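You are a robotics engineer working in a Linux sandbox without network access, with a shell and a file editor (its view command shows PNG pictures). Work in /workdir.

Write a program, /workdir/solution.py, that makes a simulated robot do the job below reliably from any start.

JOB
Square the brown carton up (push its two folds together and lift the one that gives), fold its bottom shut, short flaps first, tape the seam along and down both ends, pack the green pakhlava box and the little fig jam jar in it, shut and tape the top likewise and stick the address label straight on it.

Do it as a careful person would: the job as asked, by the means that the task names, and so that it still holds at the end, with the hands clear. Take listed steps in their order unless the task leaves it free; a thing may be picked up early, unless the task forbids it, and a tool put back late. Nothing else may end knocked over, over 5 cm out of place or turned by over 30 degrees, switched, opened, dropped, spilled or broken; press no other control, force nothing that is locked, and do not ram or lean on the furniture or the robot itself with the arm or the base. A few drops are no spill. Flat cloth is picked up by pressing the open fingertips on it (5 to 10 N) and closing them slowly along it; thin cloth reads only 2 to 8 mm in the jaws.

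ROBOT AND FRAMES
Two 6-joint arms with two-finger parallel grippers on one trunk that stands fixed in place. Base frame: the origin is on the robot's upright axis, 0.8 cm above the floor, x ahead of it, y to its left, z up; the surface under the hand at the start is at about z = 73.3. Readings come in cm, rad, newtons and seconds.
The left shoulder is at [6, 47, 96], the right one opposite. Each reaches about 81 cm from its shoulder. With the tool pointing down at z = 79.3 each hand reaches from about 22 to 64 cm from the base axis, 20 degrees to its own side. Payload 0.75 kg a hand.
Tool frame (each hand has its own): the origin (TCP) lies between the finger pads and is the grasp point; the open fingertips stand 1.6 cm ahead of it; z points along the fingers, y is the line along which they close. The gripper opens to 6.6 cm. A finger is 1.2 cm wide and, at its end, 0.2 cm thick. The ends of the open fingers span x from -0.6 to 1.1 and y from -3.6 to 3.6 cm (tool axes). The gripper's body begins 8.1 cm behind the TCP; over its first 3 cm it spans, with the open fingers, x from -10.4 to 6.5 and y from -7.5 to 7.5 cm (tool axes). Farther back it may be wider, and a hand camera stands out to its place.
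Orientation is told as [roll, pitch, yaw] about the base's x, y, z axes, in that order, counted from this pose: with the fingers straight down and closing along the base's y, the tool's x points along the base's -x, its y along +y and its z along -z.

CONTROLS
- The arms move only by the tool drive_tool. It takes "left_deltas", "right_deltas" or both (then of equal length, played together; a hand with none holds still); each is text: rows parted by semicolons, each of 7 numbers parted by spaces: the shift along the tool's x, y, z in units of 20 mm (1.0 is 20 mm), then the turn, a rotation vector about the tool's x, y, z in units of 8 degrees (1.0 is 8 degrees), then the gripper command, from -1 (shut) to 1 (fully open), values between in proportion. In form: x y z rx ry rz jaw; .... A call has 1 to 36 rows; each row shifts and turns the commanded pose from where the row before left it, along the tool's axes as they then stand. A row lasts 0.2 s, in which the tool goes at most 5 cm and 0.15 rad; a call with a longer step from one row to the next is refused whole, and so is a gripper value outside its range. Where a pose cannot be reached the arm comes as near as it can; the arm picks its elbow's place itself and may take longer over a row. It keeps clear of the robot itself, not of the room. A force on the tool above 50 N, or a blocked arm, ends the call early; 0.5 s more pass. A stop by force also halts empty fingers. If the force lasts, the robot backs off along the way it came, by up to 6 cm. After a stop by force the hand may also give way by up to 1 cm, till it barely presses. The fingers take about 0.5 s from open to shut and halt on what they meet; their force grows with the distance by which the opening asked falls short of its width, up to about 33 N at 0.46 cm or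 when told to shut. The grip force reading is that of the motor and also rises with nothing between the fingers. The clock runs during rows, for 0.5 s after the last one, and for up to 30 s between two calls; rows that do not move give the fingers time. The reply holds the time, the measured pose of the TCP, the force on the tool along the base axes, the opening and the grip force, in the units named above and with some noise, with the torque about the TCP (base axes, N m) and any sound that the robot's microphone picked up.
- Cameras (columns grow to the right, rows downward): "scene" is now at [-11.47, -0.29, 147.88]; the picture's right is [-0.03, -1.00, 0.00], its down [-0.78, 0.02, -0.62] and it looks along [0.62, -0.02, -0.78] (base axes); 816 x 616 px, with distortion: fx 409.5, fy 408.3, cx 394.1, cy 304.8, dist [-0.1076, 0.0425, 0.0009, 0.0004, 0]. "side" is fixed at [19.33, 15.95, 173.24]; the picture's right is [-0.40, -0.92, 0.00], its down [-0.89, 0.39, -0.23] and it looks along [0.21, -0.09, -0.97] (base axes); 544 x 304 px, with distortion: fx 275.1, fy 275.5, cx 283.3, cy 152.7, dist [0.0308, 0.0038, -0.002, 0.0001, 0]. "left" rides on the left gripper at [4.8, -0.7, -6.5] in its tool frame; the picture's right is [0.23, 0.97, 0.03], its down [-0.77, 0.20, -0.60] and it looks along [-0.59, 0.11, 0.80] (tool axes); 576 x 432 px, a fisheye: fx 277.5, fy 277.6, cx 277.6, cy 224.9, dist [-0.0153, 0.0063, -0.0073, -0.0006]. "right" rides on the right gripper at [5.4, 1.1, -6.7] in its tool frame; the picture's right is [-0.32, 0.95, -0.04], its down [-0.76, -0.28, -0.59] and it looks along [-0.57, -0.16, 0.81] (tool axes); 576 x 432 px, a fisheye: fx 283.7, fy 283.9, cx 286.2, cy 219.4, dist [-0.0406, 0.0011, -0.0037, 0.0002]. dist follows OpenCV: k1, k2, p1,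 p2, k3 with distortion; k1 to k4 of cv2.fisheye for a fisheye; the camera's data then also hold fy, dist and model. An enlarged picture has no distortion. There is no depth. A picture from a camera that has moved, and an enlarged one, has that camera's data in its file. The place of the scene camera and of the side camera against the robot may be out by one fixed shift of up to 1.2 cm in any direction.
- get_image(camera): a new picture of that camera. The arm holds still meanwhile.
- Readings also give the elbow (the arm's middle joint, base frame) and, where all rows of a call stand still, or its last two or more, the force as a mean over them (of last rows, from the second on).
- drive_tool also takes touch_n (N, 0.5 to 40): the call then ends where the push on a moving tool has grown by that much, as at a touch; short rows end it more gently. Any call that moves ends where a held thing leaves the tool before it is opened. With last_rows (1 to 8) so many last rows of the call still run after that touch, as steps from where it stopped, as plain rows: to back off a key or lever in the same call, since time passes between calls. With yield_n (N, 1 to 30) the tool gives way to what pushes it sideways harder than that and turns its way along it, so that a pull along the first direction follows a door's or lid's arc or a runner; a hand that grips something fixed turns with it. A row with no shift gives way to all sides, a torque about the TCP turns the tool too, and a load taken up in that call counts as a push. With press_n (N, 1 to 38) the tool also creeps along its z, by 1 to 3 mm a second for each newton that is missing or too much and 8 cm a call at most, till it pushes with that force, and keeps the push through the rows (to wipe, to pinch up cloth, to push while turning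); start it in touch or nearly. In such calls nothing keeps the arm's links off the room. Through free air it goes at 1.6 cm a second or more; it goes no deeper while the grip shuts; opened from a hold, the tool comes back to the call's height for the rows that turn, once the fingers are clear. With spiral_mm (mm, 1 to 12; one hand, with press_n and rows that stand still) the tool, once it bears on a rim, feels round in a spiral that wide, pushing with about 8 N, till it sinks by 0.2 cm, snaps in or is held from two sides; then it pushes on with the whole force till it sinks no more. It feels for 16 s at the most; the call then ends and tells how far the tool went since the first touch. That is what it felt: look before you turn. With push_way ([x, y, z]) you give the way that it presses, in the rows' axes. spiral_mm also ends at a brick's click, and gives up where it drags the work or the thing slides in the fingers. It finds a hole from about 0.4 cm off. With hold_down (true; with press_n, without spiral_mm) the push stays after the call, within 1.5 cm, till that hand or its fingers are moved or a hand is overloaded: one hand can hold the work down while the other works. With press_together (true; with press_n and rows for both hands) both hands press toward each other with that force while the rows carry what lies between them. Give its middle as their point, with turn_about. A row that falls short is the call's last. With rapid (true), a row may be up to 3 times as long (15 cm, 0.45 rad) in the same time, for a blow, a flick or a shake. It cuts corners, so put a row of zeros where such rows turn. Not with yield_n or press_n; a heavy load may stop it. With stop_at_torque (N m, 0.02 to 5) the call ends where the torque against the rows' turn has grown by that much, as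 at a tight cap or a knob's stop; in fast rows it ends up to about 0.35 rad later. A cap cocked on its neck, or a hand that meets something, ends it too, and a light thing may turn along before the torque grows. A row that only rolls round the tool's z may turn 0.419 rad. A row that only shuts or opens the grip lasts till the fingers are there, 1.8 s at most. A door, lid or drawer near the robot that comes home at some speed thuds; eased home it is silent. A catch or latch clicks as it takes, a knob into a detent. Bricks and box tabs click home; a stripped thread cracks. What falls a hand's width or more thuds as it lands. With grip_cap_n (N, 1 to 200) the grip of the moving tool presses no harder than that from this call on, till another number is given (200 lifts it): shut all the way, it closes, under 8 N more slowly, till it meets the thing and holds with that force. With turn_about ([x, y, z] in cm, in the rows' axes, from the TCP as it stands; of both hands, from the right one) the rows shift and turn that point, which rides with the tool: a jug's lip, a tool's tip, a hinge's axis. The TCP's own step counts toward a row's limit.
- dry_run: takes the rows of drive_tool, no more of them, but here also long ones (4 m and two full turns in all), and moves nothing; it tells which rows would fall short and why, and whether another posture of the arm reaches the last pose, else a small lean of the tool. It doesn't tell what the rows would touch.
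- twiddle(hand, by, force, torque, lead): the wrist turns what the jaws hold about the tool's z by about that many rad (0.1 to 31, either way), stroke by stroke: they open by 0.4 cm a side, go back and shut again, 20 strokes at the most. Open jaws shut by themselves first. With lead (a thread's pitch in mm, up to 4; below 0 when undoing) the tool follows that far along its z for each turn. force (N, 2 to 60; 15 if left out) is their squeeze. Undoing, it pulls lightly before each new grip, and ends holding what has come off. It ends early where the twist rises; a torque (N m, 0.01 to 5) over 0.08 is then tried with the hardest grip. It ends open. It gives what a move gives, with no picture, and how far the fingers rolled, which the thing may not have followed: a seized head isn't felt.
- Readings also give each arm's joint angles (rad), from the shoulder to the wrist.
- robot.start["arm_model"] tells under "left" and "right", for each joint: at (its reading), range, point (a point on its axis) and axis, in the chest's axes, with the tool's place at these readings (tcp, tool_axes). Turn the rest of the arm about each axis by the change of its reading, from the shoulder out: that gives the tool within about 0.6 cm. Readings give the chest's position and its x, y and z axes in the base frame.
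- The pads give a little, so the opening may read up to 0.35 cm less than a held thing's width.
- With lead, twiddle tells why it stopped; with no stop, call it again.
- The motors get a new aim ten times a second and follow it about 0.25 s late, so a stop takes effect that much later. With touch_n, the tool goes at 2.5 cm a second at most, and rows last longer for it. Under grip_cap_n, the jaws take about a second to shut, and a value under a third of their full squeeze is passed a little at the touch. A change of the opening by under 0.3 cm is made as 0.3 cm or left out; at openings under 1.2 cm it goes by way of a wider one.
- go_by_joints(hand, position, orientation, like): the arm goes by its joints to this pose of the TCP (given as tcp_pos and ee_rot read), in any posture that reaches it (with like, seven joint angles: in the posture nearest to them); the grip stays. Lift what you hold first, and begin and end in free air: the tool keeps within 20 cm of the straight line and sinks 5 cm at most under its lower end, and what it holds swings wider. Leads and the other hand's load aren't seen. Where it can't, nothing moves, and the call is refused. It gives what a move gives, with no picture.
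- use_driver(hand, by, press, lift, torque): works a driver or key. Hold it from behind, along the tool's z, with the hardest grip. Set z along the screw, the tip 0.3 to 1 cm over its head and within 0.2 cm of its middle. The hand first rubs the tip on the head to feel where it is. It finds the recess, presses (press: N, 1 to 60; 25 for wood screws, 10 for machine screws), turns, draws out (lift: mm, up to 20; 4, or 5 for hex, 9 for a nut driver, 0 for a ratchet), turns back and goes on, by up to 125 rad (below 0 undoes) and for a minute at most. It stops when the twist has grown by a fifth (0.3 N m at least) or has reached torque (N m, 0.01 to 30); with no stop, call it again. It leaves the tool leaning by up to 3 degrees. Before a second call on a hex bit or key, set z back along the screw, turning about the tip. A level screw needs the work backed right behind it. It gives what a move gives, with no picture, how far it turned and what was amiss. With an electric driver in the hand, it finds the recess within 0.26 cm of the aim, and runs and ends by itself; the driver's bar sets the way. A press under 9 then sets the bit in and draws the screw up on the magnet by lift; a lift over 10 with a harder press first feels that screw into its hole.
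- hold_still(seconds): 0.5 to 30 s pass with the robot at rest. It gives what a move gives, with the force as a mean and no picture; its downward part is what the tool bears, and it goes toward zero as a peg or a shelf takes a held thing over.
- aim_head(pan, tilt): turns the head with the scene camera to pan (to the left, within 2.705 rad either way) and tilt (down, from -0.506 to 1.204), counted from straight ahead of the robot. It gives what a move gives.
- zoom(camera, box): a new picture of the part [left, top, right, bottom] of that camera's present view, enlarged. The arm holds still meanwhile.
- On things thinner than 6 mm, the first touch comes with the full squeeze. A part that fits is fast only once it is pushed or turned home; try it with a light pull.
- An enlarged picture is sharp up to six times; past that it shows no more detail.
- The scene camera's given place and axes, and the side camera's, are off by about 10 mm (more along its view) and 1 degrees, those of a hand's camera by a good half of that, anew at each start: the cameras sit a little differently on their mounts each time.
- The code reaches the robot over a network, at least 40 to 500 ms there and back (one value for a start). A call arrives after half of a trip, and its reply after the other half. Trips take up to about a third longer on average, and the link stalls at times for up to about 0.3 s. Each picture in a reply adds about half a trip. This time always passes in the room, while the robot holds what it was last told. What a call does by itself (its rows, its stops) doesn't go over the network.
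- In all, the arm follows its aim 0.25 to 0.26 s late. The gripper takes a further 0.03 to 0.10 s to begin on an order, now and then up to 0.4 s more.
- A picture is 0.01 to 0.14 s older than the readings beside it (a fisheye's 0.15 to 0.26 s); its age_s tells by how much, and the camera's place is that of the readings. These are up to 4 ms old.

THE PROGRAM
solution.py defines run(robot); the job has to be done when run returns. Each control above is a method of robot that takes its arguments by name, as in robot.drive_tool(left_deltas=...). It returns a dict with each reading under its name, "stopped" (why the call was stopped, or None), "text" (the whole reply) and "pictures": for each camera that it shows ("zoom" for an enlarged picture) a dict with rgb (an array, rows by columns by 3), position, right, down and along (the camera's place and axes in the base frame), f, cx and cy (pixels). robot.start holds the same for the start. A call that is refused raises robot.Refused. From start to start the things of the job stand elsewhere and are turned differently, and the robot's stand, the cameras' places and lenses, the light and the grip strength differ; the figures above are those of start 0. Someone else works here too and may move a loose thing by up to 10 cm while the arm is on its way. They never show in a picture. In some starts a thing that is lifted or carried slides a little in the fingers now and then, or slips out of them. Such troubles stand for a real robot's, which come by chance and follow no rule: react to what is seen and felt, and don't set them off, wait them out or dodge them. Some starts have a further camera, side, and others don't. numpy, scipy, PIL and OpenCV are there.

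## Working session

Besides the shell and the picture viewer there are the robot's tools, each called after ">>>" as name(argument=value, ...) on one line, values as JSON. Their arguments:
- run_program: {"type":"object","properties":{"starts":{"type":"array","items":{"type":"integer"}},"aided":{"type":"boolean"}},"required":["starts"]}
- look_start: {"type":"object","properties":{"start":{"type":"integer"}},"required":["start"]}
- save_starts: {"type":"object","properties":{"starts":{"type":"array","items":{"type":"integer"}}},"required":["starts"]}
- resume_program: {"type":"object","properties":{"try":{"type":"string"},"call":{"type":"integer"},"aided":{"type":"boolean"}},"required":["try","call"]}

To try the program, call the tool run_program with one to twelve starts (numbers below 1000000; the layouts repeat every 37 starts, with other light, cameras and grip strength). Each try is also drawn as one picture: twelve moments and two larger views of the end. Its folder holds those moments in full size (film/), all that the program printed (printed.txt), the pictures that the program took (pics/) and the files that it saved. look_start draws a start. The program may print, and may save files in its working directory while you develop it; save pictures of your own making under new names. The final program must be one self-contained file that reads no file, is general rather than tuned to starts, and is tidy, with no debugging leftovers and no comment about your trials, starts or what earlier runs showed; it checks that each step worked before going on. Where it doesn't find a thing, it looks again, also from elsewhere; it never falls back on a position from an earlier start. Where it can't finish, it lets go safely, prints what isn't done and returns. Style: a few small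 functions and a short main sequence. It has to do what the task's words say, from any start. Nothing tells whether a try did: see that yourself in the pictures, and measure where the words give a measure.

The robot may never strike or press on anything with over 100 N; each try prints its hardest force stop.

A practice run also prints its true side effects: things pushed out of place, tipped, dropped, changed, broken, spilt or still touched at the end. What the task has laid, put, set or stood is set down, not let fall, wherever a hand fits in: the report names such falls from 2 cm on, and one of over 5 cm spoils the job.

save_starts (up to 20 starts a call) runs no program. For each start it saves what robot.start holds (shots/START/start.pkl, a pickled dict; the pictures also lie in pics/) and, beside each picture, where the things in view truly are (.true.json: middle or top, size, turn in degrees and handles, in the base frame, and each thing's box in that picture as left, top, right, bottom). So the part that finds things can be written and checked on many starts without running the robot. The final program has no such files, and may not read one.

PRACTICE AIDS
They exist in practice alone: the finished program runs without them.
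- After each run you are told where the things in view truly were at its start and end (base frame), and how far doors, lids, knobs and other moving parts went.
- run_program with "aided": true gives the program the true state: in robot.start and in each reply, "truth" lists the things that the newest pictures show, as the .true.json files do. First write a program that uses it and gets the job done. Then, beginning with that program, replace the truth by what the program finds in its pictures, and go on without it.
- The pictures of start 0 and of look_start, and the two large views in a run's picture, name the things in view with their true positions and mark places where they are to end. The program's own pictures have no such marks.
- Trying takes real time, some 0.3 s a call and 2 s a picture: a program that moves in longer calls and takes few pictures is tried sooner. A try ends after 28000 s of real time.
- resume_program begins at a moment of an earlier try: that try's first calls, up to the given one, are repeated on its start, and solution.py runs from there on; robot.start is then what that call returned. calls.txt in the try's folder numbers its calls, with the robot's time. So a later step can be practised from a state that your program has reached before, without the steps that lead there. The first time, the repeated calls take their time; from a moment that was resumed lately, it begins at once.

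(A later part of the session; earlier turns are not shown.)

```bash
cd /workdir && wc -l src/*.py && cat src/e_steps.py
```

```text
  189 src/a_geometry.py
  241 src/b_arms.py
   86 src/c_things.py
  308 src/d_vision.py
  692 src/e_steps.py
  135 src/z_dev.py
 1651 total
# ------------------------------------------------------------------ where the hands go, in the things' own frames
# k is 1 for the left hand or the far side and -1 for the right hand or the near side.

DOWN = np.array([0, 0, -1])
AJAR = 3.5
POISED = 98  # the lean of the end walls at which a push from above just holds them against their spring
SHOWN_POSES = [(20, 11, 106, 120, 5, 20), (18, 7, 112, 95, 45, 10), (25, 5, 107, 40, 0, 70), (31, 8, 93, 20, 0, 25),
               (41, 14, 89, 90, 30, 15), (39, 7, 89, 100, 50, 45), (32, 6, 89, 105, 55, 20), (27, 11, 91, 145, 65, 25)]
GUN_GRIP = aim(-3.2, -1.8, 1, 0, 75, 180)
LABEL_SEAT, LABEL_PINCH = spot(0, 2.4, CARD, -90), spot(-2.2, -4.4, 0, 60)  # the pinch's x points to the far corner
SEATS = {BOX: shift(-3.5, 0, 2 * CARD), JAR: shift(7, 0, 2 * CARD)}


def inward(k, x, y, z, dip):
    return aim(x, y, z, 90 - 90 * k, dip)


def padded_tip(k, x, y, z, dip):
    """The lower fingertip of an open hand, which meets the work with its pad and so does not slip."""
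    return aim(x, y, z, 90 - 90 * k, dip, -90 * k) @ shift(y=-k * AJAR / 2)


def above(poses, height):
    """The poses, led by one that much over the first."""
    poses = np.reshape(poses, (-1, 4, 4))
    return np.concatenate([shift(z=height) @ poses[:1], poses])


def pair(frame, poses_of, jaw=None):
    return {hand: Way(frame @ poses_of(k), jaw) for hand, k in SIDES.items()}


def at_fold(k, x, z, dip=None):
    """The left hand meets its fold with the upper corner of its fingertips, the right one with a pad."""
    dip = 66 + 4 * k if dip is None else dip
    return aim(x, 0, z, 0, dip) @ shift(0.5) if k > 0 else padded_tip(k, x, 0, z, dip)


def on_tube(k, angle):
    """A hand on top of the lying carton, whose end walls lean at that angle."""
    return inward(k, SHORT * cos(angle) - 8 * k - 0.7, 0, SHORT * sin(angle) + 1.1, 47)


def at_end_wall(k, yaw, turned, gap=0):
    """Shut fingertips on an end wall; only a nearly level hand touches it with its pads."""
    return aim(-k * (END + gap), 0, 0, 90 - 90 * k - np.clip(yaw + 77, -17, 17), 11, k * (45 - turned))


def at_short_flap(k, angle):
    return padded_tip(k, k * (6 * sin(angle) - END), -1.5 * k, 6 * cos(angle) - 0.2, 52)


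def at_long_flap(k, angle):
    return inward(k, -5.5 - k / 2, k * (SIDE + 0.2 - 5.8 * sin(angle)), 0.6 + 5.8 * cos(angle), 50)


def inside_long_flap(k, angle):
    return inward(k, -4.5, k * (SHORT / 2 - 0.2 - 5.8 * sin(angle)), 5.8 * cos(angle), 54)


def pinching_long_flap(k, angle, back=0):
    return shift(0, k * SHORT / 2) @ spin(X, k * np.asarray(angle)) @ aim(-7.8, k * CARD / 2, 4.8, 0, 22) @ shift(z=-np.asarray(back))


def on_short_flaps(y):
    """The way of the open right hand down to where it has a finger on each short flap."""
    return shift([-0.5, -5.8, -5.8], y, [11.5, 4.8, -1]) @ spin(X, 11) @ aim(0, 0, 0, 180, 67, 90) @ shift(y=-3.6)


ON_SEAM, BESIDE_SEAM = aim(-7, 0, 0.6, 0, 44), aim(-6.5, 5.2, 0.6, -42, 40, -65) @ shift(y=2.5)
# The roller's way, from the rim: x, z, the gun's forward lean, and the push along x and z.
TAPE_START = [(17, 2, -15, 0, 0), (14.8, -4.1, -32, 0, 0), (12.6, -4.1, -32, -4, 0)]
TAPE_UP = [(12.6, -4.1, -32, -7, 0)] * 2 + [(12.6, -1.2, -32, -7, 0)]
TAPE_ON = [(12.6, -0.2, -32, -6.5, 0), (12.2, 1, -30, -5, -1), (10.5, 1.3, -24, -2, -8), (4, 1.3, -15, -2, -8)]
TAPE_ALONG = [(3, 1.3, -13, -2, -8), (-9.5, 1.3, 24, -2, -8), (-11, 0.3, 30, -2, -5), (-14.2, -0.3, 35, -1, -3),
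< truncated lines 144-426 >
... arms.insist(pair(rim, lambda k: at_short_flap(k, np.array([12, 30, 50, 70, 90, 112, 112]))))
    arms.wait(6)
    arms.glide(pair(rim, lambda k: [at_short_flap(k, 85), at_short_flap(k, 50), shift(-3 * k, 0, 7) @ at_short_flap(k, 45)]))
    confirm_flaps(job, SHORT_FLAPS, 70)


def crease_long_flap(job, k):
    """The left hand turns a long flap in by its edge; for the first, the right hand holds the short flaps down."""
    def to_flap(_):
        ways = {LEFT: Way(job.rim @ pinching_long_flap(k, [rest, rest, 35, 75], [6, 0, 0, 0]), 5)}
        return {RIGHT: Way(job.rim @ on_short_flaps(np.interp(rest, [-15, 0], [0, 1.2])), WIDE_OPEN), **ways} if k > 0 else ways

    def let_go(angle):
        arms.move(LEFT, rim @ pinching_long_flap(k, angle, [0, 0, 0, 7]), [0, 2, 2, 2])

    arms, index = job.arms, 2 if k > 0 else 3
    rest = job.upper_flaps[index]
    if job.failures and k > 0:
        fold_short_flaps(job)
    ways, rim = close_in(job, CARTON, to_flap), job.rim
    if k > 0:
        arms.glide({RIGHT: ways[RIGHT]}, speed=7)
    arms.move(LEFT, ways[LEFT].poses[:2])
    arms.grip(LEFT, 0)
    arms.move(LEFT, rim @ pinching_long_flap(k, np.linspace(rest, 35, 6)), speed=4)
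    jammed = norm(difference(arms[LEFT].pose, arms[LEFT].at)[3:]) > 4
    if jammed:
        let_go(rest)
    if k > 0:
        arms.move(RIGHT, ways[RIGHT].poses[1::-1])
    if jammed:
        raise Trouble("a long flap jammed on the short ones")
    arms.move(LEFT, rim @ pinching_long_flap(k, [45, 55, 65, 75]), speed=4)
    arms.wait(4)
    arms.move(LEFT, rim @ pinching_long_flap(k, 60))
    let_go(45)
    job.angle, job.upper_flaps[SHORT_FLAPS] = 90, 88
    confirm_flaps(job, index, 40)


def shut_long_flaps(job):
    """Presses both long flaps flat at once."""
    arms = job.arms
    close_in(job, CARTON, lambda _: pair(job.rim, lambda k: above(at_long_flap(k, np.array([15, 90])), 3), 0))
    rim = job.rim
    arms.glide(pair(rim, lambda k: at_long_flap(k, 20)))
    arms.insist(pair(rim, lambda k: at_long_flap(k, np.array([45, 60, 75, 88, 88]))))
    arms.wait(6)
    gap = max(place(arm.at - rim)[Z] for arm in arms.values())
    arms.glide(pair(rim, lambda k: [at_long_flap(k, 55), inward(k, -5.5 - 2.5 * k, 3 * k, 8, 50)]), speed=7)
    job.upper_flaps[LONG_FLAPS] = 52
    arms.move(RIGHT, rim @ inward(-1, END + 3, 0, 12, 50), speed=17)
    if gap > 2.5:
        raise Trouble("the long flaps did not go flat")


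def take_gun(job):
    arms = job.arms
    if not arms[RIGHT].load.name:
        ways = close_in(job, GUN, lambda gun: {RIGHT: Way(gun @ GUN_GRIP @ shift(z=[-9, 0]), 5.5)})
        job.gun_home = job.gun_home or job.things[GUN]
        arms.glide(ways, speed=7)
        if not 1.5 < arms.grip(RIGHT, 0) < 3:
            raise Trouble("the fingers missed the tape gun's handle")
        arms[RIGHT].load = Load(GUN, job.things.pop(GUN), GUN_GRIP, 0.55, GUN_BALLS, ROLLER)
        job.travel({RIGHT: Way(moved(arms[RIGHT].pose, [0, 0, 19, 0, -55, 0]))})  # held flat, it would droop in the fingers


def set_down(job, hand, frame):
    """Puts what the hand holds back on the table."""
    arms, load = job.arms, job.arms[hand].load
    poses = above(shift(z=0.2) @ frame @ (GUN_GRIP if load.name == GUN else load.grip), 10)
    job.travel({hand: Way(poses)})
    arms.move(hand, poses)
    arms[hand].load, job.things[load.name] = NO_LOAD, load.thing._replace(frame=frame)
    arms.grip(hand, min(arms[hand].opening + 2.8, WIDE_OPEN))
    rise(job, 0, hand, back=10)


def lay_gun(job, frame):
    take_gun(job)
    set_down(job, RIGHT, frame)
    offset = difference(find(job, GUN), frame)
    if norm(offset[:3]) > 3 or norm(offset[3:]) > 18:
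        raise Trouble("the tape gun did not come to lie in its place")


def make_room(job):
    """Lays the tape gun aside if it is in the right hand's way."""
    def spare(aside):
        return clearance(balls, [part._replace(frame=shift(y=-aside) @ gun @ part.frame) for part in GUN_PARTS]).min()

    gun = job.things.get(GUN, job.gun_home).frame
    poses = [*job.carton @ at_fold(-1, [FOLD + 1.5, FOLD - 2], 0), *tumbling(RIGHT, job.work_spot[None])[0]]
    balls = balls_at(np.array(poses), hand_balls(AJAR))
    if spare(0) < 1:
        lay_gun(job, shift(y=-next((aside for aside in range(2, 15) if spare(aside) > 1.8), 15)) @ gun)


def lay_tape(job):
    """Up the right end wall, along the seam and down the left end wall, where the blade cuts it."""
    def roll(stations, speed=4):
        push = np.array(stations)[:, 3:] @ seam[:3, [X, Z]].T
        arms.glide({RIGHT: Way(seam @ gun_at(stations) @ arm.load.grip, push=push),
                    LEFT: Way([arms[LEFT].pose] * len(push), push=18 * DOWN - push * (0.5, 0.5, 0))}, speed)
        snaps.append("snap" in arms.report)
        return place(inv(seam) @ arm.at @ arm.nose)[[X, Z]] - stations[-1][:2]  # how far off the carton keeps the roller

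    def to_seam(_):
        return {RIGHT: Way(job.rim @ gun_at(TAPE_START + TAPE_ON + TAPE_ALONG) @ arm.load.grip),
                LEFT: Way(job.rim @ above(ON_SEAM, 7), WIDE_OPEN)}

    arms, arm, snaps = job.arms, job.arms[RIGHT], []
    close_in(job, CARTON, to_seam)
    for slide, droop in ((0, 50), (2.5, 20)):
        find_gun_in_hand(job, slide, droop)
        job.travel(to_seam(job.carton))
    arms.move(LEFT, job.rim @ above(ON_SEAM, 6), push=np.outer([0, 18], DOWN), speed=6)
    seam = job.rim @ shift(y=(0, 0, 0.8, -0.8, 0)[job.failures])
    seam = seam @ shift(0.7 * roll(TAPE_START, 3)[0])
    roll(TAPE_UP, 3)
    seam = seam @ shift(z=roll(TAPE_ON)[1])
    arms.move(LEFT, job.rim @ [shift(-3, 0, 5) @ ON_SEAM, shift(-2, 1.5, 5.5) @ BESIDE_SEAM, BESIDE_SEAM], 5, np.outer([0, 0, 18], DOWN))
    job.upper_flaps[:] = 90
    roll(TAPE_ALONG)
    roll(TAPE_DOWN, 1.5)
    in_one_piece = not any(snaps[2:])
    for station in TAPE_CUT:
        roll([station])
        if snaps[-1]:
            break
    roll(TAPE_OFF, 6)
    arms.move(LEFT, job.rim @ shift([-2, -5], [1.5, 3], 5.5) @ BESIDE_SEAM)
    return in_one_piece


def tape_seam(job):
    if not job.arms[RIGHT].load.name:
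        fetch_back(job)
    take_gun(job)
    in_one_piece = lay_tape(job)
    attempt(job, lay_gun, (job.gun_home if job.stance == TOP_UP else job.arms[RIGHT].load.thing).frame)
    check_tape(job)
    if not in_one_piece:
        raise Trouble("the tape tore on the way")


def spread_long_flaps(job):
    """Bends the long top flaps outward to make way for the hand."""
    arms = job.arms
    arms.glide(close_in(job, CARTON, lambda _: pair(job.rim, lambda k: above(inside_long_flap(k, 20), 6), 0)))
    arms.insist(pair(job.rim, lambda k: inside_long_flap(k, np.array([-10, -20, -30, -38]))))
    arms.wait(4)
    arms.glide(pair(job.rim, lambda k: above(inside_long_flap(k, 0), 6)[::-1]))
    job.upper_flaps[LONG_FLAPS] = -17
    job.park()


def slide_to(job, goal):
    """Pushes the carton along its length with the open fingers of one hand, which also turn it as wanted."""
    distance = place(inv(find(job, CARTON)) @ goal)[X]
    if abs(distance) > 1.5:
        hand, other = HANDS if distance > 0 else HANDS[::-1]
        k = SIDES[hand]
        poses = inward(k, -k * (END + np.array([3.4, 1.9, 0.4, 3.4])), 0, [14, 7, 7, 14], 46)
        job.park(other)
        close_in(job, CARTON, lambda carton: {hand: Way(carton @ poses, WIDE_OPEN)})
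        end = goal @ shift(y=place(inv(goal) @ job.carton)[Y])
        job.arms.move(hand, np.array([job.carton, job.carton, end, end]) @ poses, speed=6)
        job.carton = end


def take_item(job, name):
    """One finger goes down beside the thing and feels up to it; then the hand rights itself and the other passes it."""
    def to_item(frame):
        width, grip = job.things[name].size[Y], item_grip(name, job.things[name].size)
        turn, side = grid((0, 180) if name == BOX else np.arange(0, 360, 15), (-1, 1))
        finger = shift(y=side * WIDE_OPEN / 2)[:, None]
        gaps, tilts = np.array([1.2, 1.2, 0, 0, (WIDE_OPEN - width) / 2]), np.array([22, 22, 22, 0, 0])
        pivots = shift(0, side[:, None] * (width / 2 + gaps), place(grip)[Z] + np.array([3.7, 0, 0, 0, 0]))
        poses = frame @ spin(Z, turn)[:, None] @ pivots @ spin(X, -side[:, None] * tilts) @ shift(z=-place(grip)[Z]) @ inv(finger) @ grip
        others = [PLATFORM, *BODY, *job.blocks(CARTON, *set(job.things) - {name})]
        twist = abs(postures(LEFT, poses[:, -1])[0][0][:, [3, 5]]).sum(1)
        best = roomiest(*(room(LEFT, poses[:, i], shift(), others, WIDE_OPEN) for i in range(5)), 4 - twist / 40)
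        return {LEFT: Way(poses[best], WIDE_OPEN)}

    arms = job.arms
    arms.glide(close_in(job, name, to_item), speed=5)
    size = job.things[name].size
    if abs(arms.grip(LEFT, 0, 6 if name == BOX else 20) - size[Y]) > 0.9:
        raise Trouble(f"the fingers missed the {name}")
    balls = np.array([(x * (size[X] - size[Y]) / 2, 0, size[Z] / 2, 3.3) for x in (-1, 0, 1)])
    arms[LEFT].load = Load(name, job.things.pop(name), item_grip(name, size), 0.15, balls)
    rise(job, 9, LEFT)


def put_in(job, name):
    arms, thing = job.arms, job.arms[LEFT].load.thing
    lead = np.array([1, 1, 0.8, 0, 0]) * (2 if name == BOX else -1.5)
    poses = shift(lead, 0, [21, 14, 8, 4.5, 0]) @ SEATS[name] @ spin(Y, [-16, -11, -5, 0, 0]) @ item_grip(name, thing.size)
    ways = close_in(job, CARTON, lambda carton: {LEFT: Way(carton @ poses)})
    arms.glide(ways, speed=6)
    arms[LEFT].load, job.things[name] = NO_LOAD, thing
    arms.grip(LEFT, WIDE_OPEN)
    arms.move(LEFT, ways[LEFT].poses[::-1])


def pack(job, name):
    if not job.arms[LEFT].load.name and not (job.failures and is_packed(job, name)):
        take_item(job, name)
    if job.arms[LEFT].load.name:
        put_in(job, name)
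    if not is_packed(job, name):
        raise Trouble(f"the {name} does not show in the carton")
    del job.things[name]


def take_label(job):
    """Pinches the label where it overhangs its feeder and draws it off."""
    def to_label(label):
        grips = LABEL_PINCH @ aim(0, 0, 0, np.arange(-30, 1, 5), 22, -90)
        best = roomiest(room(LEFT, label @ grips, shift(z=[0, -4]), [PLATFORM, *BODY, *job.blocks(CARTON)], 3),
                        room(LEFT, label @ drawn[1] @ grips, shift(), BODY),
                        room(LEFT, job.rim @ LABEL_SEAT @ grips, shift()), np.linspace(5, 3, len(grips)))
        back = shift(*-4 * grips[best, :2, Z])
        return {LEFT: Way(label @ shift(y=0.3 * job.failures) @ above([back, shift()], 5) @ grips[best], 3)}

    arms, drawn = job.arms, shift(0, [-2.5, -5, -2], [0.8, 5, 15])
    ways = close_in(job, LABEL, to_label)
    label = job.things[LABEL]
    grip = inv(label.frame) @ ways[LEFT].poses[-1]
    arms.glide(ways, speed=6)
    arms.grip(LEFT, 0)
    arms.move(LEFT, label.frame @ drawn @ grip, speed=5)
    if not feeder_is_bare(job):
        raise Trouble("the fingers missed the label")
    arms[LEFT].load = Load(LABEL, label, grip, 0, np.array([(0, 0, -1, 4), (0, 2, -3, 4)]))


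def lay_label(job):
    """The label's end hangs down, so it is laid on backward, trailing. The right hand tacks it before the left one lets go."""
    arms = job.arms
    laying = (LABEL_SEAT @ LABEL_PINCH @ shift([4, 2.5, 0.8, 0], 0, [9, 4.5, 1.8, 0.4]) @ spin(Y, [-18, -14, -6, 0])
              @ inv(LABEL_PINCH) @ arms[LEFT].load.grip)
    close_in(job, CARTON, lambda _: {LEFT: Way(job.rim @ laying), RIGHT: Way(job.rim @ on_label(16, 0, 8), 3)})
    arms.move(LEFT, job.rim @ laying, speed=3)
    arms.move(RIGHT, job.rim @ on_label(2.5, 0.5, [4.5, 0]), push=np.outer([0, 6], DOWN))
    arms.move(LEFT, job.rim @ shift(z=0.5) @ laying[-1] @ shift(z=[0, 0, 0, 0, -7]), 1.3, speed=3)
    arms[LEFT].load = NO_LOAD


def press_label(job):
    """Dabs the label down all over, as wiping would drag the carton along."""
    xs, ys, heights = grid((3.2, 0, -3.2), (1.6, -1.6), (2, 0, 0, 2))
    rise(job, 5, back=3)
    job.park(LEFT)
    job.arms.glide(close_in(job, CARTON, lambda _: {RIGHT: Way(job.rim @ on_label(xs, ys, heights), 3, np.outer(heights == 0, 5 * DOWN))}), 5)
    job.park()
    check_label(job, LABEL_SEAT)


# ------------------------------------------------------------------ the job


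def back_off(job):
    """After a mishap: takes note of what has slipped out, and frees the hands from the work."""
    for hand, arm in job.arms.items():
        if arm.load.mass and arm.opening < 1:
            job.things[arm.load.name], arm.load = arm.load.thing, NO_LOAD
        if not arm.load.name and arm.opening > arm.jaw + 0.15:
            with suppress(Trouble):
                job.arms.grip(hand, min(arm.opening + 2, WIDE_OPEN))
    for hand in HANDS:
        with suppress(Trouble):
            rise(job, 5, hand, back=5)


def attempt(job, step, *arguments):
    """Does the step, and again where it goes wrong."""
    troubles = []
    for job.failures in range(5):
        try:
            return step(job, *arguments)
        except (Trouble, job.robot.Refused) as trouble:
            troubles.append(trouble)
            back_off(job)
    raise Trouble(troubles[0])


def give_up(job):
    """Puts back what the hands hold and takes them clear."""
    for hand, arm in job.arms.items():
        with suppress(Trouble, job.robot.Refused):
            if arm.load.name:
                set_down(job, hand, arm.load.thing.frame)
            job.park(hand)


def shutting(end):
    return [(f"fold the {end}'s short flaps", fold_short_flaps),
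            (f"crease the {end}'s far flap", crease_long_flap, 1),
            (f"crease the {end}'s near flap", crease_long_flap, -1),
            (f"press the {end} shut", shut_long_flaps),
            (f"tape the {end}", tape_seam)]


STEPS = [("match the camera to the arms", get_ready),
         ("find the things", survey),
         ("make room for the right hand", make_room),
         ("square the carton up", square_up),
         ("stand it bottom up", turn_to, BOTTOM_UP),
         *shutting("bottom"),
         ("lay it on its side", turn_to, TOP_NEAR),
         ("stand it upright", turn_to, TOP_UP),
         ("slide it toward the goods", lambda job: slide_to(job, job.pack_spot)),
         ("open it wide", spread_long_flaps),
         (f"pack the {BOX}", pack, BOX),
         (f"pack the {JAR}", pack, JAR),
         ("slide it back", lambda job: slide_to(job, job.work_spot)),
         *shutting("top"),
         ("take the label", take_label),
         ("lay it on the carton", lay_label),
         ("press it down", press_label)]


def run(robot):
    job = Job(robot)
    for done, (_, *step) in enumerate(STEPS):
        try:
            attempt(job, *step)
        except Trouble as trouble:
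            give_up(job)
            print(f"Stopped: {trouble}. Not done: {'; '.join(name for name, *_ in STEPS[done:])}.")
            return
    print("The carton is packed, taped at both ends and labelled.")
```

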